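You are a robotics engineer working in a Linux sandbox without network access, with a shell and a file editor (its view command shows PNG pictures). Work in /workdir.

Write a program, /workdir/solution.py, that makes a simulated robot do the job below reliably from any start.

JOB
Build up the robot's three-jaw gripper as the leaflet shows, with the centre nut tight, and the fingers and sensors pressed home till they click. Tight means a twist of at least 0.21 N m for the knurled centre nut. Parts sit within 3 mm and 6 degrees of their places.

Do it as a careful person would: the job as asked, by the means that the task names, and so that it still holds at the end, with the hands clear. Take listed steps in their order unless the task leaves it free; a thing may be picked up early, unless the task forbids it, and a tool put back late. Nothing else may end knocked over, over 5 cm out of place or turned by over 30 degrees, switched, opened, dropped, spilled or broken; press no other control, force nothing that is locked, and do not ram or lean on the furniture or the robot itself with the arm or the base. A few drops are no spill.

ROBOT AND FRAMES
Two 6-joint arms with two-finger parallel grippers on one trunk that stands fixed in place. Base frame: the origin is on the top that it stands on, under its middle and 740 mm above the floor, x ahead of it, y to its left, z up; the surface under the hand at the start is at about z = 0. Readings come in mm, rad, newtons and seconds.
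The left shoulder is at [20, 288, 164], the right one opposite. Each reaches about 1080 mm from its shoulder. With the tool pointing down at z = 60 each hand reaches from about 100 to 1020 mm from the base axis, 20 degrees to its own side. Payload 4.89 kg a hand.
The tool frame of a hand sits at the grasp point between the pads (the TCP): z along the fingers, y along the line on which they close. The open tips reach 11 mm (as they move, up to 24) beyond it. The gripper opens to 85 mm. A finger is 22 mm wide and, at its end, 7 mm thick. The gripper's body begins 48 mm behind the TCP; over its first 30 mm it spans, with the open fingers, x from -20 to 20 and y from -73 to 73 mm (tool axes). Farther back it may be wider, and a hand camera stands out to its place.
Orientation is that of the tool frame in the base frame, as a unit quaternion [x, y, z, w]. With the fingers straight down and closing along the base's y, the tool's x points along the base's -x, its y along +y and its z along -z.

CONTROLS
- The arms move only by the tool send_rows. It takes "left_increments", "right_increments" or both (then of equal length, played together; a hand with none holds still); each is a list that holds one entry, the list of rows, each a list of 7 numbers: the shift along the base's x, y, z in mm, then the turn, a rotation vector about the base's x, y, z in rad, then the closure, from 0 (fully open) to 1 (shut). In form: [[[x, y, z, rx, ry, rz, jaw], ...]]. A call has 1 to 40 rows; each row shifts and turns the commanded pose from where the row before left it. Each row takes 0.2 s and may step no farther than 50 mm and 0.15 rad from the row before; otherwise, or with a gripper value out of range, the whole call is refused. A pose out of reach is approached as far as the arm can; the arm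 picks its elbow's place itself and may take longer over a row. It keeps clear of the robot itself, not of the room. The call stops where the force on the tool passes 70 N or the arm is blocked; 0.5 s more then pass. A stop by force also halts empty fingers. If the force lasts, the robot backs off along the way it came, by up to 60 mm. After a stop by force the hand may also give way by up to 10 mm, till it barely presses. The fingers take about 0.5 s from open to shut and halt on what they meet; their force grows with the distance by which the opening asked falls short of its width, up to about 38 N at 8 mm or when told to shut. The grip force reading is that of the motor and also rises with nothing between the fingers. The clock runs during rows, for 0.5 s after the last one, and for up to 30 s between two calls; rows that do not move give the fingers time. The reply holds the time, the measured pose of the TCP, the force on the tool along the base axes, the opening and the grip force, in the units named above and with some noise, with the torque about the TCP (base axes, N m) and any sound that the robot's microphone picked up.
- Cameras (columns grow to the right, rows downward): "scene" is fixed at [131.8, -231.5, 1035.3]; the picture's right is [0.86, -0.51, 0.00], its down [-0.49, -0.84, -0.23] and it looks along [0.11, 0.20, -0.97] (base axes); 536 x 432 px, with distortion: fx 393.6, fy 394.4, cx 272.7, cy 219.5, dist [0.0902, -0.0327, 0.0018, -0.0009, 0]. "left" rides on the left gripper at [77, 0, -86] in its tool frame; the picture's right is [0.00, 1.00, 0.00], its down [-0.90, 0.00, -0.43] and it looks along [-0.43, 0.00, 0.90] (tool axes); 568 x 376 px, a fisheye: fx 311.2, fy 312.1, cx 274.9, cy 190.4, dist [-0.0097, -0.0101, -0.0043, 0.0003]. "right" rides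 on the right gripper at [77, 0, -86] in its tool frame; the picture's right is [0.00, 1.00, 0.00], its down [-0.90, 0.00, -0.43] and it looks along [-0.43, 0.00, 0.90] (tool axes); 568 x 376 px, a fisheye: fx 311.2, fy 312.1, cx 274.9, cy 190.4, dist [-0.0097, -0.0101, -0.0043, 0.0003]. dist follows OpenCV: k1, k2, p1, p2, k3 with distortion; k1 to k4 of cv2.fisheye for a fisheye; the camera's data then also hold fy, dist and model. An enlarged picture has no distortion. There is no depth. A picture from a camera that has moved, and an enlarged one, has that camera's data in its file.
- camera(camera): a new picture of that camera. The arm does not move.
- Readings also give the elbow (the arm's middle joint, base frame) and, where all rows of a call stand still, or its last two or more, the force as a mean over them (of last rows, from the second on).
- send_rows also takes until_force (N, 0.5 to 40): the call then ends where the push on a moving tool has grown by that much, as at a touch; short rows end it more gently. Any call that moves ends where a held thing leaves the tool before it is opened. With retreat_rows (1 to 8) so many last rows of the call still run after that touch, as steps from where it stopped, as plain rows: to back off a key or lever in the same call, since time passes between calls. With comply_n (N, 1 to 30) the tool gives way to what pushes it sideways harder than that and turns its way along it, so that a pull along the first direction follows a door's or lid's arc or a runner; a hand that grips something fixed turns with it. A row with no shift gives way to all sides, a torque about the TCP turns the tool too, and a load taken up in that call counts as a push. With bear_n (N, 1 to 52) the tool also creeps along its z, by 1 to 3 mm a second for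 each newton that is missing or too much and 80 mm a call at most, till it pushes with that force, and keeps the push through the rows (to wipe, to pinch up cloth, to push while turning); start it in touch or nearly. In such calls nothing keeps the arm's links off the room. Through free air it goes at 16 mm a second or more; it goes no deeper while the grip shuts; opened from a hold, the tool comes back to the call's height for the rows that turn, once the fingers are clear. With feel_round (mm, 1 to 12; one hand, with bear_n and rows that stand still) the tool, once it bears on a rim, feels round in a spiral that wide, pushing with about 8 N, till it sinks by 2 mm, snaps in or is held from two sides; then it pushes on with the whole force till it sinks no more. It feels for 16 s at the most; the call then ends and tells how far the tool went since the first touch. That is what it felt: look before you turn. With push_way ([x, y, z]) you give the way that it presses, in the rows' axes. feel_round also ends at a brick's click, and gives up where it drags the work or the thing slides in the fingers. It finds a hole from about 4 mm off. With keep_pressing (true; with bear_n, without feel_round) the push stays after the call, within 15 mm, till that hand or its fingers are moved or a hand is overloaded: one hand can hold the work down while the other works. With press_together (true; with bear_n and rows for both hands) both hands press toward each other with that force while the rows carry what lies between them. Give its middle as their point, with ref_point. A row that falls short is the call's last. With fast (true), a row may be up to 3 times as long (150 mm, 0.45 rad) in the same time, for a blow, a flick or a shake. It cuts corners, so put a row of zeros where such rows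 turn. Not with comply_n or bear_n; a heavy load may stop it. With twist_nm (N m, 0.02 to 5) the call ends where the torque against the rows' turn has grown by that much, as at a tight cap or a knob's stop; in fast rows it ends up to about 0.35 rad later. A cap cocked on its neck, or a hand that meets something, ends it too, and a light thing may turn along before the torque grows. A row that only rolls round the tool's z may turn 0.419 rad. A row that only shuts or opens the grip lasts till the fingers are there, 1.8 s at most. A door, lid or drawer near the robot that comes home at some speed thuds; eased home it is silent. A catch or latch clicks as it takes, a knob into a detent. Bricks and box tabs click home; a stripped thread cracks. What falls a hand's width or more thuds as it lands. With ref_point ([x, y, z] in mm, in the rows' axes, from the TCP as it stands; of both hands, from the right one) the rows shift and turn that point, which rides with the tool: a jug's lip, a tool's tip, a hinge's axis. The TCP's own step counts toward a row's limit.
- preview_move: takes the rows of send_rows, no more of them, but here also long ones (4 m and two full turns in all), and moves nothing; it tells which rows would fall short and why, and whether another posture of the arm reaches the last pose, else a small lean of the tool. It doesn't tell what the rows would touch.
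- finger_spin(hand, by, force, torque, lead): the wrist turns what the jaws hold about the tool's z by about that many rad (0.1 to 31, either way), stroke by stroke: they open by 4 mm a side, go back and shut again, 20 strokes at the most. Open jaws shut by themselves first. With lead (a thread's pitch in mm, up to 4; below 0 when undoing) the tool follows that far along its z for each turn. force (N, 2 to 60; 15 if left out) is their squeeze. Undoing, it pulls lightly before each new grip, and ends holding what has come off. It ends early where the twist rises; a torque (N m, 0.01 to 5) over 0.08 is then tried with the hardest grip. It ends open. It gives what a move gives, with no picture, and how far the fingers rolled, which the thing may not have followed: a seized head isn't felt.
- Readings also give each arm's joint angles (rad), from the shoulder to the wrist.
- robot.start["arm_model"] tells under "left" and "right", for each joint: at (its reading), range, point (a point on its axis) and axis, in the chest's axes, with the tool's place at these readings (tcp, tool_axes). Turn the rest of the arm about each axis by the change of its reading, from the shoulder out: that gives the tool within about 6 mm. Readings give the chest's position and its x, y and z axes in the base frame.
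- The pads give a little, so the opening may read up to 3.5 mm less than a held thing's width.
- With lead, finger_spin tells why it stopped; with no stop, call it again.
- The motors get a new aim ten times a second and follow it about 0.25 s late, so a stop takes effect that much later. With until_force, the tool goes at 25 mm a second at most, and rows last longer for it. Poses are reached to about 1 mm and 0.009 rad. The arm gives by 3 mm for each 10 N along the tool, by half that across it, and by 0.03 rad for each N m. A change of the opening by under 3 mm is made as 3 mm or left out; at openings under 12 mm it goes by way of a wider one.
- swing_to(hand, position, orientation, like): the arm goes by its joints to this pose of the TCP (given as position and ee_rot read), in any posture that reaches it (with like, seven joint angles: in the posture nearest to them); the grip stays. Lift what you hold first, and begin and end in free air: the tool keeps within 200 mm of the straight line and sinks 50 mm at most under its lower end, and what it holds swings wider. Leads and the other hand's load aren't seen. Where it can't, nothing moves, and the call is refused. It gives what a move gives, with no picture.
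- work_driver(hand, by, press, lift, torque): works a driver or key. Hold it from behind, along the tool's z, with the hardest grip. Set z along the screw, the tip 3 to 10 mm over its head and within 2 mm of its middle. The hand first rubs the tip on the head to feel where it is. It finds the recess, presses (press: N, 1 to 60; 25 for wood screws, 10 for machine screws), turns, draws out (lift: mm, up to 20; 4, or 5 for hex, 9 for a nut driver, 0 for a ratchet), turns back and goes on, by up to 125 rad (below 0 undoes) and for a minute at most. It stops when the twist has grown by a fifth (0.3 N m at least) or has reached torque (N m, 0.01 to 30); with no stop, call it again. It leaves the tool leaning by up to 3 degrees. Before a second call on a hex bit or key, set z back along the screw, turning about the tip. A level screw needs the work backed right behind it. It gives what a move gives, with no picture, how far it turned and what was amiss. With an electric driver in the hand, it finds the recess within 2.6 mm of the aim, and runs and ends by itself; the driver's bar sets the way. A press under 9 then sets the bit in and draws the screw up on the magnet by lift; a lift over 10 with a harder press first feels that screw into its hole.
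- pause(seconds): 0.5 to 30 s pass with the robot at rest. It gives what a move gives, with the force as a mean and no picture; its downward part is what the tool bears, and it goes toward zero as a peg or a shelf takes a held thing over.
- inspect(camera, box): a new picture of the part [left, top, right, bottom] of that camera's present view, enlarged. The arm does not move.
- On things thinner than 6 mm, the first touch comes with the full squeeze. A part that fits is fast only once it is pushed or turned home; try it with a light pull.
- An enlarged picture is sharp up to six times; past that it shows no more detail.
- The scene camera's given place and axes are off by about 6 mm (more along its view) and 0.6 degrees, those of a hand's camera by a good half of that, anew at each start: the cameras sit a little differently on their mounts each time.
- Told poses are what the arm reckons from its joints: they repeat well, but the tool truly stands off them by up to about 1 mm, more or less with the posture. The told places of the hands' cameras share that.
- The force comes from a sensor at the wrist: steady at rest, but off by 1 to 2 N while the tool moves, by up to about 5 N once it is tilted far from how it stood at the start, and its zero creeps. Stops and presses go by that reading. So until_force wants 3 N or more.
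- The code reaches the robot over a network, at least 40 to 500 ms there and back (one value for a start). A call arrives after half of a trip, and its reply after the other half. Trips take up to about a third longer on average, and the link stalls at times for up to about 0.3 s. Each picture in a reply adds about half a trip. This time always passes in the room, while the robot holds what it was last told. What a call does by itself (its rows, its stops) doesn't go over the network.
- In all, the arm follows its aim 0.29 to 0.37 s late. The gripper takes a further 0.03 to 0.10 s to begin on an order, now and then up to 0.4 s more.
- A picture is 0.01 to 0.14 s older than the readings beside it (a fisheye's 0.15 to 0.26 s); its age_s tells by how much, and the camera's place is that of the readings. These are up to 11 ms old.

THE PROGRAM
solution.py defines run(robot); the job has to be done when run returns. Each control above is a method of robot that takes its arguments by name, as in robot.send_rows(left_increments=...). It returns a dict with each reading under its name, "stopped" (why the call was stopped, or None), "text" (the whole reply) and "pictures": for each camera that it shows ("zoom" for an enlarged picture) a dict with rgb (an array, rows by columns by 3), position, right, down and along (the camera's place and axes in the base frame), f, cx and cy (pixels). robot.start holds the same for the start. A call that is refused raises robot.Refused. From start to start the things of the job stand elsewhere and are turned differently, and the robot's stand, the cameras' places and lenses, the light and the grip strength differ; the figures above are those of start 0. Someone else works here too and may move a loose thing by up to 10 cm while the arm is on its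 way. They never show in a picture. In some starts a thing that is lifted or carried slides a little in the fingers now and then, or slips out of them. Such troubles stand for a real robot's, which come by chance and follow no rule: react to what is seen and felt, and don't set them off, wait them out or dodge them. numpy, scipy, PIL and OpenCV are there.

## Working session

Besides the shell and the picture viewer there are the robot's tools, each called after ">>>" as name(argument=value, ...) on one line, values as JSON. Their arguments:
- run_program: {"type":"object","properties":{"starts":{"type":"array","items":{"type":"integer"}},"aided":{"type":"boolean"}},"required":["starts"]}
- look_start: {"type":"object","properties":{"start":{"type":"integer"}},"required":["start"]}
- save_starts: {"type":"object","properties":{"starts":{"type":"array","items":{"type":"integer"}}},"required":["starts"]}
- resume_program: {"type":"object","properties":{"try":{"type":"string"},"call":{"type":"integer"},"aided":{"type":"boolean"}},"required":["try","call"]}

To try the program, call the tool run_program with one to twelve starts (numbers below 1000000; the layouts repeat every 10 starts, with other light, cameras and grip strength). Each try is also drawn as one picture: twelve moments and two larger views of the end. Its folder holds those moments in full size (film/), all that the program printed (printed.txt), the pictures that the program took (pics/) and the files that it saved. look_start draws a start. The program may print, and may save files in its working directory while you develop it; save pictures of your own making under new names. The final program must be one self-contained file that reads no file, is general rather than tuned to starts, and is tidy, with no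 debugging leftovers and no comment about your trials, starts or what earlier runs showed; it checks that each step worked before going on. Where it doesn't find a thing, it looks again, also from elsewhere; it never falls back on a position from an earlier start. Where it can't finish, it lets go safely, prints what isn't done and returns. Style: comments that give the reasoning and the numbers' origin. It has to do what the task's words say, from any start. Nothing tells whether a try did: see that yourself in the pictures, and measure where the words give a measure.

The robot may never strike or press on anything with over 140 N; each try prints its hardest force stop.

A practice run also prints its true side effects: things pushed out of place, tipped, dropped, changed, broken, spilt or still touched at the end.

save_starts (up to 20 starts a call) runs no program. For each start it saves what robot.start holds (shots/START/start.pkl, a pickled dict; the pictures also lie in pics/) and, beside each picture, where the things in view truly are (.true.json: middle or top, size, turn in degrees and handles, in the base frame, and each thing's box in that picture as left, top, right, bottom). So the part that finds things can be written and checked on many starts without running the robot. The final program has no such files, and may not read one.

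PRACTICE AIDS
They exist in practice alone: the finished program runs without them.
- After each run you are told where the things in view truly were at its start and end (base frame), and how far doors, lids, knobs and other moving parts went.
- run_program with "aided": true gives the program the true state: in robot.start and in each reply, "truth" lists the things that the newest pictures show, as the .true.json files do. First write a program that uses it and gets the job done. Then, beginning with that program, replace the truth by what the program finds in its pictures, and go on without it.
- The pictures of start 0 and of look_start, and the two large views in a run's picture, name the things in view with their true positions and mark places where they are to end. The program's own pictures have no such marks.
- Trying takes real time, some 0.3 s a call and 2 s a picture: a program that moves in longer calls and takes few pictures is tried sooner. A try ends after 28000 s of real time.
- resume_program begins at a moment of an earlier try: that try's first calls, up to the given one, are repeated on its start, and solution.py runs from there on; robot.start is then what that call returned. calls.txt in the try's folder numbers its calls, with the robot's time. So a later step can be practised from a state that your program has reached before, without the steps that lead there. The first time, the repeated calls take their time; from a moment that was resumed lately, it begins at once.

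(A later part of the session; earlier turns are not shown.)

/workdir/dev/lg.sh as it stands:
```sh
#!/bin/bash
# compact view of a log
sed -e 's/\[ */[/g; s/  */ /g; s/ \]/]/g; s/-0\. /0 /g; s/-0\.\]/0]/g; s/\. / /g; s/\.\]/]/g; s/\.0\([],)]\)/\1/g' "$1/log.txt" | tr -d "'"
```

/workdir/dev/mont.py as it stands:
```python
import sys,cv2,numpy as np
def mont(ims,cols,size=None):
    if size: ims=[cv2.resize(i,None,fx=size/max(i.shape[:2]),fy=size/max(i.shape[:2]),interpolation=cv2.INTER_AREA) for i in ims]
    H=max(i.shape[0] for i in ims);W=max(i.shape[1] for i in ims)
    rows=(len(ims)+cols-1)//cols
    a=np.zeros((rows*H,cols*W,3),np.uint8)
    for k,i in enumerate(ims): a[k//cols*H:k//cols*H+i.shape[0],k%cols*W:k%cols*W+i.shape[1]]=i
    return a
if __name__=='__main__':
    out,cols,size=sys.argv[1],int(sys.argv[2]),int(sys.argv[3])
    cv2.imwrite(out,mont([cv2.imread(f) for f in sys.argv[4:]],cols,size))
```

>>> run_program(starts=[41,42,43,44,45,46,47,48,49,50], aided=true)

```text
start 41: the program ran to its end; ended at 874 s after 421 calls; force stops 0; side effects: none; picture: runs/019_start41/film.png
truly, at the start (base frame, mm): bronze wedge ring middle [151.0, -26.0, 11.0], turned -82.0 degrees; base jaw middle [274.0, 91.0, 16.0], turned -121.0 degrees; base jaw middle [183.0, 36.0, 16.0], turned -128.0 degrees; base jaw middle [231.0, 147.0, 16.0], turned -87.0 degrees; slotted cover middle [294.0, -247.0, 9.0], turned -98.0 degrees; knurled centre nut middle [123.0, 113.0, 9.0], turned -93.0 degrees; gripper finger middle [198.0, -166.0, 22.0], turned -77.0 degrees; gripper finger middle [299.0, -352.0, 22.0], turned -68.0 degrees; gripper finger middle [209.0, -371.0, 22.0], turned -122.0 degrees; jaw sensor middle [129.0, 255.0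, 33.0], turned -65.0 degrees; jaw sensor middle [148.0, 215.0, 33.0], turned -65.0 degrees; lid middle [615.0, -550.0, 160.0], turned -90.0 degrees; leaflet middle [648.0, -25.0, 133.0], turned -93.0 degrees; travel mug middle [615.0, -550.0, 77.0], turned -90.0 degrees
truly, at the end (base frame, mm): bronze wedge ring middle [260.0, -50.0, 67.0], turned -98.0 degrees; base jaw middle [245.0, -76.0, 72.0], turned 60.0 degrees; base jaw middle [291.0, -50.0, 72.0], turned 1.0 degrees; base jaw middle [244.0, -24.0, 72.0], turned 121.0 degrees; slotted cover middle [260.0, -49.0, 77.0], turned -89.0 degrees; knurled centre nut middle [209.0, 6.0, 19.0], turned -94.0 degrees; gripper finger middle [198.0, -166.0, 22.0], turned -77.0 degrees; gripper finger middle [299.0, -352.0, 22.0], turned -68.0 degrees; gripper finger middle [209.0, -371.0, 22.0], turned -122.0 degrees; jaw sensor middle [129.0, 255.0, 33.0], turned -65.0 degrees; jaw sensor middle [148.0, 215.0, 33.0], turned -65.0 degrees
Setback: practice drop
Setback: practice drop
Setback: no centre nut was found within reach
Setback: no centre nut was found within reach
Setback: no centre nut was found within reach
Not done: centre nut, gripper finger, gripper finger, gripper finger, jaw sensor, jaw sensor

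start 42: the program ran to its end; ended at 372 s after 179 calls; force stops 0; side effects: none; picture: runs/019_start42/film.png
truly, at the start (base frame, mm): bronze wedge ring middle [236.0, 91.0, 11.0], turned -95.0 degrees; base jaw middle [252.0, 176.0, 16.0], turned -113.0 degrees; base jaw middle [205.0, 193.0, 16.0], turned -62.0 degrees; base jaw middle [159.0, 150.0, 16.0], turned -74.0 degrees; slotted cover middle [194.0, -136.0, 9.0], turned -74.0 degrees; knurled centre nut middle [103.0, 120.0, 9.0], turned -109.0 degrees; gripper finger middle [299.0, -257.0, 22.0], turned -105.0 degrees; gripper finger middle [318.0, -213.0, 22.0], turned -84.0 degrees; gripper finger middle [218.0, -362.0, 22.0], turned -78.0 degrees; jaw sensor middle [189.0, 329.0, 33.0], turned -94.0 degrees; jaw sensor middle [186.0, 285.0, 33.0], turned -94.0 degrees; leaflet middle [583.0, 65.0, 133.0], turned -70.0 degrees; lid middle [615.0, -500.0, 160.0], turned -90.0 degrees; tape measure middle [615.0, 430.0, 33.0], turned -65.0 degrees; travel mug middle [615.0, -500.0, 77.0], turned -90.0 degrees
truly, at the end (base frame, mm): bronze wedge ring middle [241.0, 73.0, 21.0], turned -102.0 degrees; base jaw middle [252.0, 176.0, 16.0], turned -113.0 degrees; base jaw middle [205.0, 193.0, 16.0], turned -62.0 degrees; base jaw middle [159.0, 150.0, 16.0], turned -74.0 degrees; slotted cover middle [194.0, -136.0, 9.0], turned -74.0 degrees; knurled centre nut middle [103.0, 120.0, 9.0], turned -109.0 degrees; gripper finger middle [299.0, -257.0, 22.0], turned -105.0 degrees; gripper finger middle [318.0, -213.0, 22.0], turned -84.0 degrees; gripper finger middle [218.0, -362.0, 22.0], turned -78.0 degrees; jaw sensor middle [189.0, 329.0, 33.0], turned -94.0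 degrees; jaw sensor middle [186.0, 285.0, 33.0], turned -94.0 degrees
Setback: practice drop
Setback: no wedge ring was found within reach
Setback: no wedge ring was found within reach
Setback: no wedge ring was found within reach
Not done: wedge ring, base jaw, base jaw, base jaw, slotted cover, centre nut, gripper finger, gripper finger, gripper finger, jaw sensor, jaw sensor

start 43: the program ran to its end; ended at 1200 s after 366 calls; force stops 0; side effects: none; picture: runs/019_start43/film.png
truly, at the start (base frame, mm): bronze wedge ring middle [150.0, 32.0, 11.0], turned -120.0 degrees; base jaw middle [296.0, 88.0, 16.0], turned -117.0 degrees; base jaw middle [353.0, 143.0, 16.0], turned -68.0 degrees; base jaw middle [390.0, 260.0, 16.0], turned -93.0 degrees; slotted cover middle [372.0, -152.0, 9.0], turned -93.0 degrees; knurled centre nut middle [101.0, 114.0, 9.0], turned -93.0 degrees; gripper finger middle [233.0, -215.0, 22.0], turned -69.0 degrees; gripper finger middle [287.0, -400.0, 22.0], turned -106.0 degrees; jaw sensor middle [111.0, 265.0, 33.0], turned -81.0 degrees; jaw sensor middle [118.0, 222.0, 33.0], turned -81.0 degrees; lid middle [615.0, -550.0, 160.0], turned -90.0 degrees; travel mug middle [615.0, -550.0, 77.0], turned -90.0 degrees; leaflet middle [629.0, -158.0, 133.0], turned -86.0 degrees; tape measure middle [615.0, 380.0, 33.0], turned -65.0 degrees
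truly, at the end (base frame, mm): bronze wedge ring middle [260.0, -50.0, 67.0], turned -150.0 degrees; base jaw middle [291.0, -50.0, 72.0], turned 0.0 degrees; base jaw middle [245.0, -24.0, 72.0], turned 120.0 degrees; base jaw middle [245.0, -76.0, 72.0], turned 61.0 degrees; slotted cover middle [260.0, -49.0, 77.0], turned -89.0 degrees; knurled centre nut middle [259.0, -50.0, 95.0], turned 69.0 degrees; gripper finger middle [233.0, -215.0, 22.0], turned -69.0 degrees; gripper finger middle [105.0, -319.0, 22.0], turned -61.0 degrees; gripper finger middle [287.0, -400.0, 22.0], turned -106.0 degrees; jaw sensor middle [111.0, 265.0, 33.0], turned -81.0 degrees; jaw sensor middle [118.0, 222.0, 33.0], turned -81.0 degrees
Setback: practice drop
Setback: the centre nut has to be put down for a better hold
Setback: practice drop
Setback: the centre nut does not come tight
Setback: no centre nut was found within reach
Setback: no centre nut was found within reach
Setback: no centre nut was found within reach
Not done: centre nut, gripper finger, gripper finger, gripper finger, jaw sensor, jaw sensor

start 44: the program ran to its end; ended at 1700 s after 626 calls; force stops 0; side effects: none; picture: runs/019_start44/film.png
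truly, at the start (base frame, mm): bronze wedge ring middle [171.0, 122.0, 11.0], turned -65.0 degrees; base jaw middle [303.0, 139.0, 16.0], turned -59.0 degrees; base jaw middle [377.0, 197.0, 16.0], turned -111.0 degrees; base jaw middle [208.0, 232.0, 16.0], turned -128.0 degrees; slotted cover middle [353.0, -180.0, 9.0], turned -93.0 degrees; knurled centre nut middle [246.0, 183.0, 9.0], turned -107.0 degrees; gripper finger middle [227.0, -189.0, 22.0], turned -59.0 degrees; gripper finger middle [297.0, -317.0, 22.0], turned -89.0 degrees; gripper finger middle [190.0, -247.0, 22.0], turned -116.0 degrees; jaw sensor middle [118.0, 265.0, 33.0], turned -64.0 degrees; jaw sensor middle [138.0, 225.0, 33.0], turned -64.0 degrees; lid middle [615.0, -500.0, 160.0], turned -90.0 degrees; leaflet middle [612.0, -3.0, 133.0], turned -81.0 degrees; travel mug middle [615.0, -500.0, 77.0], turned -90.0 degrees; tape measure middle [615.0, 430.0, 33.0], turned -65.0 degrees
truly, at the end (base frame, mm): bronze wedge ring middle [260.0, 0.0, 67.0], turned -80.0 degrees; base jaw middle [291.0, 7.0, 73.0], turned 0.0 degrees; base jaw middle [360.0, 121.0, 16.0], turned -32.0 degrees; base jaw middle [208.0, 232.0, 16.0], turned -128.0 degrees; slotted cover middle [353.0, -180.0, 9.0], turned -93.0 degrees; knurled centre nut middle [246.0, 183.0, 9.0], turned -107.0 degrees; gripper finger middle [227.0, -189.0, 22.0], turned -59.0 degrees; gripper finger middle [297.0, -317.0, 22.0], turned -89.0 degrees; gripper finger middle [190.0, -247.0, 22.0], turned -116.0 degrees; jaw sensor middle [118.0, 265.0, 33.0], turned -64.0 degrees; jaw sensor middle [138.0, 225.0, 33.0], turned -64.0 degrees
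Setback: practice drop
Setback: the base jaw does not go in
Setback: the base jaw has to be put down for a better hold
Setback: the base jaw has to be put down for a better hold
Setback: the base jaw has to be put down for a better hold
Setback: the base jaw has to be put down for a better hold
Setback: the base jaw has to be put down for a better hold
Setback: the base jaw has to be put down for a better hold
Setback: the base jaw has to be put down for a better hold
Setback: the base jaw has to be put down for a better hold
Setback: the base jaw does not go in
Setback: the base jaw has to be put down for a better hold
Not done: base jaw, base jaw, base jaw, slotted cover, centre nut, gripper finger, gripper finger, gripper finger, jaw sensor, jaw sensor

start 45: the program ran to its end; ended at 1564 s after 676 calls; force stops 0; side effects: none; picture: runs/019_start45/film.png
truly, at the start (base frame, mm): bronze wedge ring middle [210.0, 98.0, 11.0], turned -56.0 degrees; base jaw middle [385.0, 86.0, 16.0], turned -94.0 degrees; base jaw middle [289.0, 166.0, 16.0], turned -97.0 degrees; base jaw middle [376.0, 254.0, 16.0], turned -93.0 degrees; slotted cover middle [259.0, -124.0, 9.0], turned -101.0 degrees; knurled centre nut middle [243.0, 176.0, 9.0], turned -99.0 degrees; gripper finger middle [106.0, -196.0, 22.0], turned -97.0 degrees; gripper finger middle [210.0, -239.0, 22.0], turned -69.0 degrees; gripper finger middle [344.0, -328.0, 22.0], turned -62.0 degrees; jaw sensor middle [192.0, 327.0, 33.0], turned -123.0 degrees; jaw sensor middle [168.0, 291.0, 33.0], turned -123.0 degrees; leaflet middle [577.0, 110.0, 133.0], turned -71.0 degrees; lid middle [615.0, -500.0, 160.0], turned -90.0 degrees; travel mug middle [615.0, -500.0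, 77.0], turned -90.0 degrees; tape measure middle [615.0, 430.0, 33.0], turned -65.0 degrees
truly, at the end (base frame, mm): bronze wedge ring middle [260.0, 0.0, 67.0], turned -71.0 degrees; base jaw middle [290.0, 0.0, 72.0], turned 0.0 degrees; base jaw middle [245.0, 27.0, 72.0], turned -60.0 degrees; base jaw middle [244.0, -27.0, 72.0], turned -121.0 degrees; slotted cover middle [260.0, 0.0, 77.0], turned -90.0 degrees; knurled centre nut middle [260.0, 0.0, 95.0], turned -122.0 degrees; gripper finger middle [290.0, 0.0, 99.0], turned -167.0 degrees; gripper finger middle [245.0, 27.0, 99.0], turned -44.0 degrees; gripper finger middle [244.0, -27.0, 99.0], turned -148.0 degrees; jaw sensor middle [289.0, -50.0, 63.0], turned -93.0 degrees; jaw sensor middle [289.0, 50.0, 63.0], turned -9.0 degrees
Setback: practice drop
Setback: the base jaw has to be put down for a better hold
Setback: practice drop
Setback: practice drop
Setback: the gripper finger has to be put down for a better hold
Setback: practice drop
Setback: practice drop
Setback: the gripper finger has to be put down for a better hold
Setback: the gripper finger has to be put down for a better hold
Setback: practice drop
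The gripper is built up.

start 46: the program ran to its end; ended at 1113 s after 466 calls; force stops 0; side effects: none; picture: runs/019_start46/film.png
truly, at the start (base frame, mm): bronze wedge ring middle [119.0, 59.0, 11.0], turned -124.0 degrees; base jaw middle [351.0, 83.0, 16.0], turned -90.0 degrees; base jaw middle [271.0, 232.0, 16.0], turned -66.0 degrees; base jaw middle [228.0, 243.0, 16.0], turned -124.0 degrees; slotted cover middle [338.0, -183.0, 9.0], turned -103.0 degrees; knurled centre nut middle [214.0, 160.0, 9.0], turned -119.0 degrees; gripper finger middle [100.0, -110.0, 22.0], turned -61.0 degrees; gripper finger middle [234.0, -177.0, 22.0], turned -105.0 degrees; gripper finger middle [153.0, -293.0, 22.0], turned -61.0 degrees; jaw sensor middle [111.0, 235.0, 33.0], turned -82.0 degrees; jaw sensor middle [117.0, 191.0, 33.0], turned -82.0 degrees; leaflet middle [629.0, -119.0, 133.0], turned -99.0 degrees; lid middle [615.0, -500.0, 160.0], turned -90.0 degrees; travel mug middle [615.0, -500.0, 77.0], turned -90.0 degrees; tape measure middle [615.0, 430.0, 33.0], turned -65.0 degrees
truly, at the end (base frame, mm): bronze wedge ring middle [260.0, 0.0, 67.0], turned -155.0 degrees; base jaw middle [291.0, 0.0, 72.0], turned 0.0 degrees; base jaw middle [244.0, 27.0, 72.0], turned 121.0 degrees; base jaw middle [245.0, -26.0, 72.0], turned -120.0 degrees; slotted cover middle [260.0, 0.0, 77.0], turned -90.0 degrees; knurled centre nut middle [260.0, 0.0, 95.0], turned -158.0 degrees; gripper finger middle [244.0, 27.0, 99.0], turned -15.0 degrees; gripper finger middle [291.0, 0.0, 99.0], turned -166.0 degrees; gripper finger middle [245.0, -26.0, 99.0], turned 89.0 degrees; jaw sensor middle [289.0, -50.0, 63.0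], turned -83.0 degrees; jaw sensor middle [289.0, 50.0, 63.0], turned 21.0 degrees
Setback: practice drop
Setback: practice drop
Setback: practice drop
Setback: the gripper finger has to be put down for a better hold
Setback: the gripper finger has to be put down for a better hold
The gripper is built up.

start 47: the program ran to its end; ended at 1178 s after 482 calls; force stops 0; side effects: none; picture: runs/019_start47/film.png
truly, at the start (base frame, mm): bronze wedge ring middle [198.0, 139.0, 11.0], turned -80.0 degrees; base jaw middle [313.0, 121.0, 16.0], turned -87.0 degrees; base jaw middle [379.0, 91.0, 16.0], turned -123.0 degrees; base jaw middle [241.0, 327.0, 16.0], turned -125.0 degrees; slotted cover middle [371.0, -63.0, 9.0], turned -121.0 degrees; knurled centre nut middle [340.0, 248.0, 9.0], turned -69.0 degrees; gripper finger middle [265.0, -144.0, 22.0], turned -92.0 degrees; gripper finger middle [76.0, -145.0, 22.0], turned -107.0 degrees; gripper finger middle [172.0, -377.0, 22.0], turned -108.0 degrees; jaw sensor middle [154.0, 318.0, 33.0], turned -73.0 degrees; jaw sensor middle [167.0, 276.0, 33.0], turned -73.0 degrees; leaflet middle [621.0, -64.0, 133.0], turned -84.0 degrees; lid middle [615.0, -500.0, 160.0], turned -90.0 degrees; tape measure middle [615.0, 430.0, 33.0], turned -65.0 degrees; travel mug middle [615.0, -500.0, 77.0], turned -90.0 degrees
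truly, at the end (base frame, mm): bronze wedge ring middle [260.0, 0.0, 67.0], turned -95.0 degrees; base jaw middle [291.0, 0.0, 72.0], turned -180.0 degrees; base jaw middle [245.0, 27.0, 72.0], turned 121.0 degrees; base jaw middle [245.0, -26.0, 72.0], turned -121.0 degrees; slotted cover middle [452.0, 129.0, 9.0], turned -160.0 degrees; knurled centre nut middle [340.0, 248.0, 9.0], turned -69.0 degrees; gripper finger middle [265.0, -144.0, 22.0], turned -92.0 degrees; gripper finger middle [76.0, -145.0, 22.0], turned -107.0 degrees; gripper finger middle [172.0, -377.0, 22.0], turned -108.0 degrees; jaw sensor middle [154.0, 318.0, 33.0], turned -73.0 degrees; jaw sensor middle [167.0, 276.0, 33.0], turned -73.0 degrees
Setback: practice drop
Setback: the base jaw has to be put down for a better hold
Setback: practice drop
Setback: no slotted cover was found within reach
Setback: no slotted cover was found within reach
Setback: no slotted cover was found within reach
Not done: slotted cover, centre nut, gripper finger, gripper finger, gripper finger, jaw sensor, jaw sensor

start 48: the program ran to its end; ended at 1078 s after 477 calls; force stops 0; side effects: none; picture: runs/019_start48/film.png
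truly, at the start (base frame, mm): bronze wedge ring middle [208.0, 134.0, 11.0], turned -82.0 degrees; base jaw middle [265.0, 101.0, 16.0], turned -109.0 degrees; base jaw middle [350.0, 160.0, 16.0], turned -60.0 degrees; base jaw middle [383.0, 275.0, 16.0], turned -95.0 degrees; slotted cover middle [327.0, -137.0, 9.0], turned -100.0 degrees; knurled centre nut middle [206.0, 252.0, 9.0], turned -71.0 degrees; gripper finger middle [229.0, -161.0, 22.0], turned -88.0 degrees; gripper finger middle [96.0, -164.0, 22.0], turned -66.0 degrees; gripper finger middle [179.0, -360.0, 22.0], turned -127.0 degrees; jaw sensor middle [143.0, 310.0, 33.0], turned -83.0 degrees; jaw sensor middle [149.0, 266.0, 33.0], turned -83.0 degrees; leaflet middle [612.0, 69.0, 133.0], turned -83.0 degrees; lid middle [615.0, -500.0, 160.0], turned -90.0 degrees; tape measure middle [615.0, 430.0, 33.0], turned -65.0 degrees; travel mug middle [615.0, -500.0, 77.0], turned -90.0 degrees
truly, at the end (base frame, mm): bronze wedge ring middle [260.0, 0.0, 67.0], turned -96.0 degrees; base jaw middle [246.0, 25.0, 72.0], turned 120.0 degrees; base jaw middle [291.0, 0.0, 72.0], turned 0.0 degrees; base jaw middle [301.0, -157.0, 15.0], turned -72.0 degrees; slotted cover middle [327.0, -137.0, 9.0], turned -100.0 degrees; knurled centre nut middle [206.0, 252.0, 9.0], turned -71.0 degrees; gripper finger middle [229.0, -161.0, 22.0], turned -88.0 degrees; gripper finger middle [96.0, -164.0, 22.0], turned -66.0 degrees; gripper finger middle [179.0, -360.0, 22.0], turned -127.0 degrees; jaw sensor middle [143.0, 310.0, 33.0], turned -83.0 degrees; jaw sensor middle [149.0, 266.0, 33.0], turned -83.0 degrees
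Setback: practice drop
Setback: practice drop
Setback: practice drop
Setback: practice drop
Setback: the base jaw has to be put down for a better hold
Setback: no base jaw was found within reach
Setback: no base jaw was found within reach
Setback: no base jaw was found within reach
Not done: base jaw, slotted cover, centre nut, gripper finger, gripper finger, gripper finger, jaw sensor, jaw sensor

start 49: the program ran to its end; ended at 1097 s after 460 calls; force stops 0; side effects: none; picture: runs/019_start49/film.png
truly, at the start (base frame, mm): bronze wedge ring middle [147.0, 159.0, 11.0], turned -109.0 degrees; base jaw middle [202.0, 188.0, 16.0], turned -78.0 degrees; base jaw middle [377.0, 134.0, 16.0], turned -66.0 degrees; base jaw middle [332.0, 297.0, 16.0], turned -80.0 degrees; slotted cover middle [387.0, -151.0, 9.0], turned -61.0 degrees; knurled centre nut middle [80.0, 137.0, 9.0], turned -88.0 degrees; gripper finger middle [158.0, -219.0, 22.0], turned -76.0 degrees; gripper finger middle [319.0, -325.0, 22.0], turned -117.0 degrees; jaw sensor middle [183.0, 318.0, 33.0], turned -123.0 degrees; jaw sensor middle [159.0, 281.0, 33.0], turned -123.0 degrees; lid middle [615.0, -500.0, 160.0], turned -90.0 degrees; travel mug middle [615.0, -500.0, 77.0], turned -90.0 degrees; leaflet middle [620.0, -51.0, 133.0], turned -94.0 degrees; tape measure middle [615.0, 430.0, 33.0], turned -65.0 degrees
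truly, at the end (base frame, mm): bronze wedge ring middle [260.0, 0.0, 67.0], turned -152.0 degrees; base jaw middle [245.0, 26.0, 72.0], turned 119.0 degrees; base jaw middle [290.0, 0.0, 72.0], turned 0.0 degrees; base jaw middle [244.0, -27.0, 72.0], turned 59.0 degrees; slotted cover middle [297.0, -166.0, 9.0], turned 124.0 degrees; knurled centre nut middle [80.0, 137.0, 9.0], turned -88.0 degrees; gripper finger middle [158.0, -219.0, 22.0], turned -76.0 degrees; gripper finger middle [319.0, -325.0, 22.0], turned -117.0 degrees; gripper finger middle [93.0, -285.0, 22.0], turned -107.0 degrees; jaw sensor middle [183.0, 318.0, 33.0], turned -123.0 degrees; jaw sensor middle [159.0, 281.0, 33.0], turned -123.0 degrees
Setback: practice drop
Setback: the slotted cover was not caught properly
Setback: practice drop
Setback: no slotted cover was found within reach
Setback: no slotted cover was found within reach
Setback: no slotted cover was found within reach
Not done: slotted cover, centre nut, gripper finger, gripper finger, gripper finger, jaw sensor, jaw sensor

start 50: the program ran to its end; ended at 856 s after 357 calls; force stops 0; side effects: none; picture: runs/019_start50/film.png
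truly, at the start (base frame, mm): bronze wedge ring middle [165.0, 2.0, 11.0], turned -78.0 degrees; base jaw middle [200.0, 121.0, 16.0], turned -54.0 degrees; base jaw middle [323.0, 150.0, 16.0], turned -58.0 degrees; base jaw middle [331.0, 210.0, 16.0], turned -78.0 degrees; slotted cover middle [243.0, -184.0, 9.0], turned -107.0 degrees; knurled centre nut middle [148.0, 178.0, 9.0], turned -85.0 degrees; gripper finger middle [139.0, -154.0, 22.0], turned -117.0 degrees; gripper finger middle [180.0, -280.0, 22.0], turned -78.0 degrees; gripper finger middle [292.0, -330.0, 22.0], turned -73.0 degrees; jaw sensor middle [93.0, 305.0, 33.0], turned -94.0 degrees; jaw sensor middle [90.0, 261.0, 33.0], turned -94.0 degrees; lid middle [615.0, -550.0, 160.0], turned -90.0 degrees; travel mug middle [615.0, -550.0, 77.0], turned -90.0 degrees; leaflet middle [654.0, -20.0, 133.0], turned -89.0 degrees
truly, at the end (base frame, mm): bronze wedge ring middle [260.0, -50.0, 67.0], turned -93.0 degrees; base jaw middle [291.0, -50.0, 72.0], turned -180.0 degrees; base jaw middle [244.0, -23.0, 72.0], turned -60.0 degrees; base jaw middle [244.0, -77.0, 72.0], turned -120.0 degrees; slotted cover middle [260.0, -50.0, 77.0], turned -90.0 degrees; knurled centre nut middle [260.0, -50.0, 95.0], turned -136.0 degrees; gripper finger middle [291.0, -50.0, 99.0], turned -148.0 degrees; gripper finger middle [244.0, -23.0, 99.0], turned 43.0 degrees; gripper finger middle [244.0, -77.0, 99.0], turned 47.0 degrees; jaw sensor middle [289.0, -100.0, 63.0], turned -94.0 degrees; jaw sensor middle [289.0, 0.0, 63.0], turned 26.0 degrees
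Setback: practice drop
Setback: practice drop
The gripper is built up.
```

```bash
cd /workdir; f(){ echo "--- $1"; dev/lg.sh runs/019_start$1 | tac | awk '/DROPPED/{print;exit}1' | tac | grep -v "^ #\|seated\|in hand\|TRUE-known\| ref \| body \|slide\|gripped" | sed 's/(block, [^)]*), //; s/(sensor, [^)]*),* *//g' | cut -c1-210 | uniq -c | head -$2; }; f 41 10; f 42 10; f 43 22; f 47 14; f 48 22; f 49 10
```

```text
--- 41
      1 DROPPED at row 12 of 22 [247.9 -35.8 149.1] r[-179.9 0.5 0.2]
      1 SETBACK practice drop call 199
      1  truth [([209, 6, 19], [10, 28], -94, 0)]
      2  sight []
      1  sight [(finger, [298, -353, 23], 0), (finger, [207, -372, 23], 0), (finger, [198, -167, 23], 0)]
      1  sight [(finger, [199, -167, 23], 0.83)]
      1  sight [(finger, [300, -353, 23], 0.85)]
      1  sight [(finger, [209, -372, 23], 0.89)]
      1  sight [(finger, [299, -350, 23], 0), (finger, [197, -167, 23], 0)]
      1  sight [(finger, [300, -352, 23], 0), (finger, [209, -371, 23], 0)]
--- 42
      1 DROPPED at row 6 of 14 [255.4 20 156.8] r[127.4 -127 -0.7]
      1 SETBACK practice drop call 40
      1  truth [([241, 73, 21], [10, 33], -102, 0)]
      1  sight []
      1  sight [(jaw, [249, 177, 16], 0), (jaw, [203, 193, 16], 0), (jaw, [157, 151, 16], 0), (nut, [105, 121, 10], 0)]
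      1  sight [(cover, [192, -139, 10], 0), (finger, [317, -212, 23], 0), (finger, [298, -255, 23], 0), (finger, [218, -360, 23], 0)]
      1  sight [(cover, [191, -128, 10], 0), (finger, [299, -255, 23], 0), (finger, [318, -212, 23], 0)]
      1  sight [(finger, [220, -361, 23], 0), (finger, [301, -256, 23], 0), (finger, [319, -214, 23], 0)]
      1  sight [(cover, [193, -134, 10], 0), (finger, [218, -360, 23], 0), (finger, [297, -255, 23], 0), (finger, [316, -212, 23], 0)]
      1  sight [(cover, [193, -132, 10], 0), (finger, [218, -360, 23], 0), (finger, [298, -255, 23], 0), (finger, [316, -211, 23], 0)]
--- 43
      1 DROPPED at row 14 of 30 [242.7 114.3 151.5] r[-177 10.9 25.1]
      1 SETBACK practice drop call 153
      1  truth [([261, 78, 9], [0, 18], 178, 180)]
      1  sight []
      1  sight [(nut, [260, 78, 10], 0)]
      1  sight [(finger, [285, -399, 23], 0), (nut, [261, 78, 10], 0), (finger, [230, -214, 23], 0), (finger, [103, -317, 23], 0)]
      1  sight [(nut, [259, 75, 10], 0.63)]
      1  study centre nut [260.3 78.5 -4.4] r[-0.3 0.8 40] centre [260.4 78.6 4.6] tilt 1 0.78 standing 0.43 call 181
      1  TRUE [(nut, [261, 78, 9], 180)]
      1 centre nut right table [260.3 78.6 -4.5] r[-0.2 0.8 39.5] 0.89 hold [0 0 29.2] r[0 0 -60] lean 0 w 28.0
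      1  touch [0.1 -0.5 5] r[-0.3 0.4 0.1] call 196
      1  truth [([260, -50, 95], [86, 104], 87, 180)]
      1  truth [([260, -49, 95], [86, 104], -132, 180)]
      1  truth [([260, -50, 95], [86, 104], 10, 180)]
      1  truth [([260, -50, 95], [86, 104], 151, 180)]
      1  truth [([259, -50, 95], [86, 104], -70, 180)]
      1  truth [([259, -50, 95], [86, 104], 69, 180)]
      1 SETBACK the centre nut does not come tight call 214
      1  truth [([259, -50, 95], [86, 104], 69, 180)]
      2  sight []
      1  sight [(finger, [285, -399, 23], 0), (finger, [230, -214, 23], 0), (finger, [102, -317, 23], 0)]
      1  sight [(finger, [233, -216, 23], 0.85)]
--- 47
      1 DROPPED at row 8 of 18 [274 -11 152.6] r[-44.4 174.3 -0.4]
      1 SETBACK practice drop call 205
      1  truth [([452, 129, 9], [0, 18], -160, 180)]
      1  sight []
      1  sight [(cover, [450, 133, 10], 0), (nut, [343, 248, 10], 0)]
      1  sight [(cover, [450, 127, 10], 0), (finger, [264, -145, 23], 0), (finger, [172, -378, 23], 0), (finger, [75, -146, 23], 0)]
      1  sight [(cover, [451, 127, 10], 0)]
      1  study slotted cover [451 129 18.3] r[127.1 127.2 0.4] centre [451.1 129 9.2] tilt 180 0.9 standing 0.29 call 233
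      1  TRUE [(cover, [452, 129, 9], 180)]
      1  sight [(cover, [451, 127, 10], 0)]
      1  study slotted cover [452.7 127.8 18.4] r[0 179.8 0] centre [452.7 127.8 9.3] tilt 180 0.96 standing 0.24 call 243
      1  TRUE [(cover, [452, 129, 9], 180)]
      1  sight [(cover, [452, 130, 10], 0), (finger, [265, -147, 23], 0)]
      1  sight [(finger, [170, -382, 23], 0)]
--- 48
      1 DROPPED at row 27 of 43 [257.5 1.2 157.2] r[16.2 179 0.9]
      1 SETBACK practice drop call 175
      1  truth [([246, 25, 72], [56, 87], 120, 0), ([291, 0, 72], [56, 87], 0, 0), ([220, -22, 74], [61, 87], -92, 110)]
      1  sight [(jaw, [232, -15, 84], 0)]
      1  study base jaw [235.1 -22.9 80.1] r[82.3 -86.8 -57.4] centre [220.7 -22.6 74.5] tilt 111 0.68 standing 0.27 call 194
      1  TRUE [(jaw, [220, -22, 74], 110)]
      1 base jaw right table [235.9 -23.2 81.3] r[82.2 -86.8 -57.6] 0.84 hold [0.5 16.5 1] r[-86.3 -83.5 -59] lean 0 w 26.5
      1 SETBACK the base jaw has to be put down for a better hold call 205
      1  truth [([246, 25, 72], [56, 87], 120, 0), ([291, 0, 72], [56, 87], 0, 0), ([220, -23, 99], [86, 111], -92, 110)]
      1  set down [320.5 -159.8 30.7] r[60.4 -111 -74.9] tilt 111 height 17.3
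      1  sight []
      1  sight [(cover, [327, -137, 10], 0.84)]
      1  sight [(cover, [325, -120, 10], 0), (nut, [208, 252, 10], 0)]
      1  sight [(cover, [319, -141, 10], 0), (finger, [229, -162, 23], 0), (finger, [179, -361, 23], 0), (finger, [96, -165, 23], 0)]
      1  sight [(finger, [229, -162, 23], 0.8), (cover, [327, -138, 10], 0.8)]
      1  sight [(finger, [96, -164, 23], 0.86)]
      1  sight [(nut, [206, 252, 10], 0.89)]
      1  sight [(finger, [179, -361, 23], 0.86)]
      1  sight [(cover, [328, -141, 10], 0), (finger, [228, -163, 23], 0)]
      1  sight [(finger, [178, -363, 23], 0), (finger, [307, -165, 23], 0)]
      1  sight [(cover, [323, -136, 10], 0), (finger, [179, -361, 23], 0), (finger, [228, -162, 23], 0), (finger, [96, -165, 23], 0)]
      1  sight [(cover, [321, -138, 10], 0), (finger, [228, -161, 23], 0), (finger, [96, -165, 23], 0)]
--- 49
      1 DROPPED at row 11 of 20 [258.5 -3.9 152.5] r[126.7 -127.7 0.2]
      1 SETBACK practice drop call 186
      1  truth [([297, -166, 9], [0, 18], 124, 180)]
      1  sight []
      1  sight [(nut, [82, 135, 10], 0)]
      1  sight [(cover, [301, -174, 10], 0), (finger, [318, -328, 23], 0), (finger, [158, -221, 23], 0), (finger, [93, -285, 23], 0)]
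      1  sight [(cover, [297, -165, 10], 0)]
      1  study slotted cover [297.5 -166.9 18.6] r[90 155.9 -0.6] centre [297.5 -167 9.4] tilt 180 0.88 standing 0.29 call 211
      1  TRUE [(cover, [297, -166, 9], 180)]
      1  sight [(cover, [297, -169, 10], 0)]
```

```bash
cd /workdir && dev/lg.sh runs/019_start44 | awk '/DROPPED/,0' | grep "DROPPED\|SETBACK\|truth\|study\|TRUE \[\|table\|touch\|felt\|set down\|since the first\|gripped" | sed 's/, (\[377[^)]*)//; s/, (\[208[^)]*)//' | cut -c1-190 | head -52; echo; for s in 41 42 43 44 45 46 47 48 49 50; do dev/lg.sh runs/019_start$s | grep -A1 " study " | grep -v "^--" | paste - - | sed 's/study \(.*\) \[.*\] r\[.*\] centre/\1/; s/call //' | awk -v s=$s '{print s, $0}' | cut -c1-150 | grep -v cover; done | head -50
```

```text
DROPPED at row 21 of 23 [289.8 1.2 127.5] r[-179.9 0.2 0.4]
SETBACK practice drop call 59
 truth [([290, 7, 73], [58, 88], 0, 57)]
 study base jaw [289 -5.5 65] r[-0.1 83.9 159.1] centre [289 7.3 73.8] tilt 56 0.59 standing 0.31 call 76
 TRUE [(jaw, [290, 7, 73], 57)]
 study base jaw [288.8 -6.6 64.9] r[-1.4 86.6 157.1] centre [288.7 6.5 73.1] tilt 58 0.72 standing 0.36 call 86
 TRUE [(jaw, [290, 7, 73], 57)]
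base jaw right table [376.8 197.6 -0.1] r[0.1 -0.1 68.3] 0.98 hold [0 0 37.2] r[0 0 0] lean 0 w 10.0
 gripped 10.0 27.6 [0.1 -0.4 0.5] [-0.4 -0.3 0.5] r[-0.2 0.3 0]
 touch [-0.8 -0.2 23.1] r[0 0 0.4] call 111
 #112 t=274 send_rows: the right tool went since the first touch: [0.2, 3, 0.4]
 felt [-0.6 -3.6 23.6] r[0 0 0.1]
 touch [-0.3 0.1 23.1] r[-0.1 0.4 0.1] call 117
 #118 t=296 send_rows: the right tool went since the first touch: [2.1, 2.2, 0.5]
 felt [-2.7 -0.8 22.9] r[0 0.2 0.3]
 touch [-0.2 0.6 23.1] r[0 0 -0.2] call 123
 #124 t=319 send_rows: the right tool went since the first touch: [-0.8, 2.5, 0.5]
 felt [0.2 -1.8 23.3] r[0.1 0.3 -1.2]
SETBACK the base jaw does not go in call 125
 truth [([291, 8, 73], [60, 86], 0, 68), ([290, 2, 94], [79, 110], 0, 1)]
 set down [399.9 40.5 1.2] r[0.1 1.5 178.5] tilt 1 height 1.1
 study base jaw [290.5 -5.7 65] r[-1 -87 -157.1] centre [290.6 7.5 73.2] tilt 58 0.66 standing 0.3 call 151
 TRUE [(jaw, [291, 7, 73], 58)]
 study base jaw [290.3 -6.7 64.8] r[-1.8 88 155.9] centre [290.2 6.6 72.8] tilt 59 0.64 standing 0.38 call 161
 TRUE [(jaw, [291, 7, 73], 58)]
base jaw left table [398.7 39.5 -0.1] r[0.3 0 178.9] 0.94 hold [0 0 37.2] r[0 0 0] lean 0 w 10.0
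 gripped 10.0 28.1 [0.4 -0.3 0.4] [0.2 0.7 -0.4] r[0.1 0 0.2]
SETBACK the base jaw has to be put down for a better hold call 172
 truth [([291, 7, 73], [58, 88], 0, 58), ([400, 39, 40], [24, 55], -1, 0)]
 set down [400.4 79.6 0] r[0.2 0.3 -122] tilt 0 height -0.0
 study base jaw [290.5 -6.6 65] r[-1.5 87.4 156.6] centre [290.4 6.6 73.1] tilt 58 0.63 standing 0.35 call 199
 TRUE [(jaw, [291, 7, 73], 58)]
 study base jaw [290.5 -5.5 64.7] r[0.1 86.7 157.7] centre [290.5 7.6 73] tilt 58 0.72 standing 0.29 call 209
 TRUE [(jaw, [291, 7, 73], 58)]
base jaw right table [400.3 80.4 0] r[0.1 -0.1 58.5] 0.98 hold [0 0 37.2] r[0 0 0] lean 0 w 10.0
 gripped 10.0 27.8 [0.7 -0.1 1.2] [-0.4 -0.2 -0.5] r[0 0.2 0.1]
SETBACK the base jaw has to be put down for a better hold call 220
 truth [([291, 7, 73], [58, 88], 0, 58), ([400, 80, 40], [24, 55], 58, 0)]
 set down [400.5 80.3 0.7] r[0.2 0.4 88.9] tilt 0 height 0.7
 study base jaw [290.6 -5.7 65] r[-0.9 -86.7 -157.4] centre [290.7 7.4 73.3] tilt 58 0.69 standing 0.3 call 246
 TRUE [(jaw, [291, 7, 73], 58)]
 study base jaw [290 -6.9 65.3] r[0.5 87.1 157.3] centre [290.1 6.2 73.5] tilt 58 0.66 standing 0.35 call 256
 TRUE [(jaw, [291, 7, 73], 58)]
base jaw left table [400.6 79.2 -0.1] r[-0.1 0.1 87.5] 0.96 hold [0 0 37.2] r[0 0 180] lean 0 w 10.0
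 gripped 10.0 27.9 [0.7 -0.5 0.3] [0.4 -0.2 0.3] r[-0.1 -0.1 -0.2]
SETBACK the base jaw has to be put down for a better hold call 269
 truth [([291, 7, 73], [58, 88], 0, 58), ([400, 80, 41], [25, 56], 88, 0)]
 set down [359.6 120.1 -0.2] r[0.6 0.2 57.3] tilt 1 height -0.3
 study base jaw [290.5 -6.8 65.1] r[-0.7 87.7 156.8] centre [290.5 6.4 73.2] tilt 58 0.7 standing 0.36 call 295
 TRUE [(jaw, [291, 7, 73], 58)]
 study base jaw [290.4 -5.9 65.2] r[0.2 87.2 157.2] centre [290.5 7.3 73.4] tilt 58 0.74 standing 0.35 call 305
 TRUE [(jaw, [291, 7, 73], 58)]

43  centre nut [260.4 78.6 4.6] tilt 1 0.78 standing 0.43 181	 TRUE [(nut, [261, 78, 9], 180)]
44  base jaw [289 7.3 73.8] tilt 56 0.59 standing 0.31 76	 TRUE [(jaw, [290, 7, 73], 57)]
44  base jaw [288.7 6.5 73.1] tilt 58 0.72 standing 0.36 86	 TRUE [(jaw, [290, 7, 73], 57)]
44  base jaw [290.6 7.5 73.2] tilt 58 0.66 standing 0.3 151	 TRUE [(jaw, [291, 7, 73], 58)]
44  base jaw [290.2 6.6 72.8] tilt 59 0.64 standing 0.38 161	 TRUE [(jaw, [291, 7, 73], 58)]
44  base jaw [290.4 6.6 73.1] tilt 58 0.63 standing 0.35 199	 TRUE [(jaw, [291, 7, 73], 58)]
44  base jaw [290.5 7.6 73] tilt 58 0.72 standing 0.29 209	 TRUE [(jaw, [291, 7, 73], 58)]
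44  base jaw [290.7 7.4 73.3] tilt 58 0.69 standing 0.3 246	 TRUE [(jaw, [291, 7, 73], 58)]
44  base jaw [290.1 6.2 73.5] tilt 58 0.66 standing 0.35 256	 TRUE [(jaw, [291, 7, 73], 58)]
44  base jaw [290.5 6.4 73.2] tilt 58 0.7 standing 0.36 295	 TRUE [(jaw, [291, 7, 73], 58)]
44  base jaw [290.5 7.3 73.4] tilt 58 0.74 standing 0.35 305	 TRUE [(jaw, [291, 7, 73], 58)]
44  base jaw [290.5 7.3 73.5] tilt 58 0.73 standing 0.32 342	 TRUE [(jaw, [291, 7, 73], 58)]
44  base jaw [290.3 6.8 73.5] tilt 58 0.71 standing 0.33 352	 TRUE [(jaw, [291, 7, 73], 58)]
44  base jaw [290.3 6.6 73.2] tilt 59 0.72 standing 0.31 392	 TRUE [(jaw, [291, 7, 73], 58)]
44  base jaw [290.6 7 73.7] tilt 57 0.63 standing 0.27 402	 TRUE [(jaw, [291, 7, 73], 58)]
44  base jaw [290.4 7.3 73.5] tilt 58 0.68 standing 0.3 439	 TRUE [(jaw, [291, 7, 73], 58)]
44  base jaw [290.4 6.4 73.2] tilt 57 0.63 standing 0.33 449	 TRUE [(jaw, [291, 7, 73], 58)]
44  base jaw [290.8 6.5 72.9] tilt 59 0.73 standing 0.3 487	 TRUE [(jaw, [291, 7, 73], 58)]
44  base jaw [290.5 7.4 73.5] tilt 58 0.68 standing 0.37 497	 TRUE [(jaw, [291, 7, 73], 58)]
44  base jaw [290.7 7.5 73.7] tilt 58 0.55 standing 0.31 536	 TRUE [(jaw, [291, 7, 73], 58)]
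44  base jaw [290.7 7.3 73.6] tilt 55 0.76 standing 0.3 593	 TRUE [(jaw, [291, 7, 73], 55)]
44  base jaw [290.3 6.7 74] tilt 55 0.67 standing 0.34 603	 TRUE [(jaw, [291, 7, 73], 55)]
45  gripper finger [283.5 -164.5 8.5] tilt 90 0.68 standing 0.3 326	 TRUE [(finger, [284, -164, 8], 90)]
45  gripper finger [234.3 -88.6 12.8] tilt 78 0.77 standing 0.3 484	 TRUE [(finger, [235, -88, 12], 78)]
45  gripper finger [268.5 -180 8.5] tilt 90 0.86 standing 0.33 524	 TRUE [(finger, [269, -179, 8], 90)]
45  jaw sensor [183.7 254.8 26.9] tilt 0 0.89 standing 0.33 627	 TRUE [(sensor, [185, 255, 27], 0)]
46  gripper finger [79.6 -98.8 9] tilt 90 0.88 standing 0.27 281	 TRUE [(finger, [80, -98, 8], 90)]
46  gripper finger [141.5 -168.8 8.6] tilt 91 0.84 standing 0.41 318	 TRUE [(finger, [142, -168, 7], 90)]
46  jaw sensor [115.8 190.8 33.4] tilt 0 0.63 standing 0.63 413	 TRUE [(block, [114, 213, 12], 0)]
46  jaw sensor [109.8 234.1 32.8] tilt 0 0.91 standing 0.91 441	 TRUE [(sensor, [111, 234, 33], 0)]
47  base jaw [312.3 120.4 16.8] tilt 0 0.66 standing 0.66 51	 TRUE [(jaw, [313, 121, 16], 0)]
47  base jaw [386.8 113.1 8.9] tilt 90 0.75 standing 0.31 114	 TRUE [(jaw, [388, 114, 8], 90)]
48  base jaw [220.7 -22.6 74.5] tilt 111 0.68 standing 0.27 194	 TRUE [(jaw, [220, -22, 74], 110)]
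50  jaw sensor [90.2 262.3 32.9] tilt 0 0.81 standing 0.81 311	 TRUE [(block, [92, 283, 12], 0)]
```

```bash
cd /workdir && dev/lg.sh runs/019_start49 | grep -B4 -A2 "not caught" | cut -c1-200; for r in runs/018* runs/019*; do dev/lg.sh $r | grep -A2 " table " | grep "table\|gripped" | paste - - | awk '{for(i=1;i<=NF;i++) if($i=="gripped") print $2, $(i+1)-$(i-1)}'; done | awk '{if(!($1 in lo)||$2<lo[$1])lo[$1]=$2; if(!($1 in hi)||$2>hi[$1])hi[$1]=$2} END{for(k in lo) print k,lo[k],hi[k]}'; cd runs; python3 /workdir/dev/mont.py /tmp/m.png 4 480 019_start44/o0076_study*.jpg 019_start43/o0181_study*.jpg 019_start49/o0211_study*.jpg 019_start48/o0194_study*
```

```text
=== step 4 call 141 t=290 real=684
 sight [(cover, [387, -152, 10], 0.9)]
slotted cover right table [386.7 -152.3 0.1] r[0 0 28.4] 0.92 hold [-1.5 2.6 32.1] r[0 0 -60] lean 0 w 34.0
 gripped 0.0 28.3 [0.4 0.1 0.1] [-0.7 -0.4 0] r[-0.1 0 -0.1]
SETBACK the slotted cover was not caught properly call 154
 truth [([307, -169, 9], [0, 18], -60, 0)]
 seated [1.5 3.2 0] r[0 0.7 0.5] 0.41
finger -0.3 0
nut -0.8 0.2
jaw -0.5 0.3
ring -0.5 0.1
sensor -0.6 0.1
cover -34 -0.3
```

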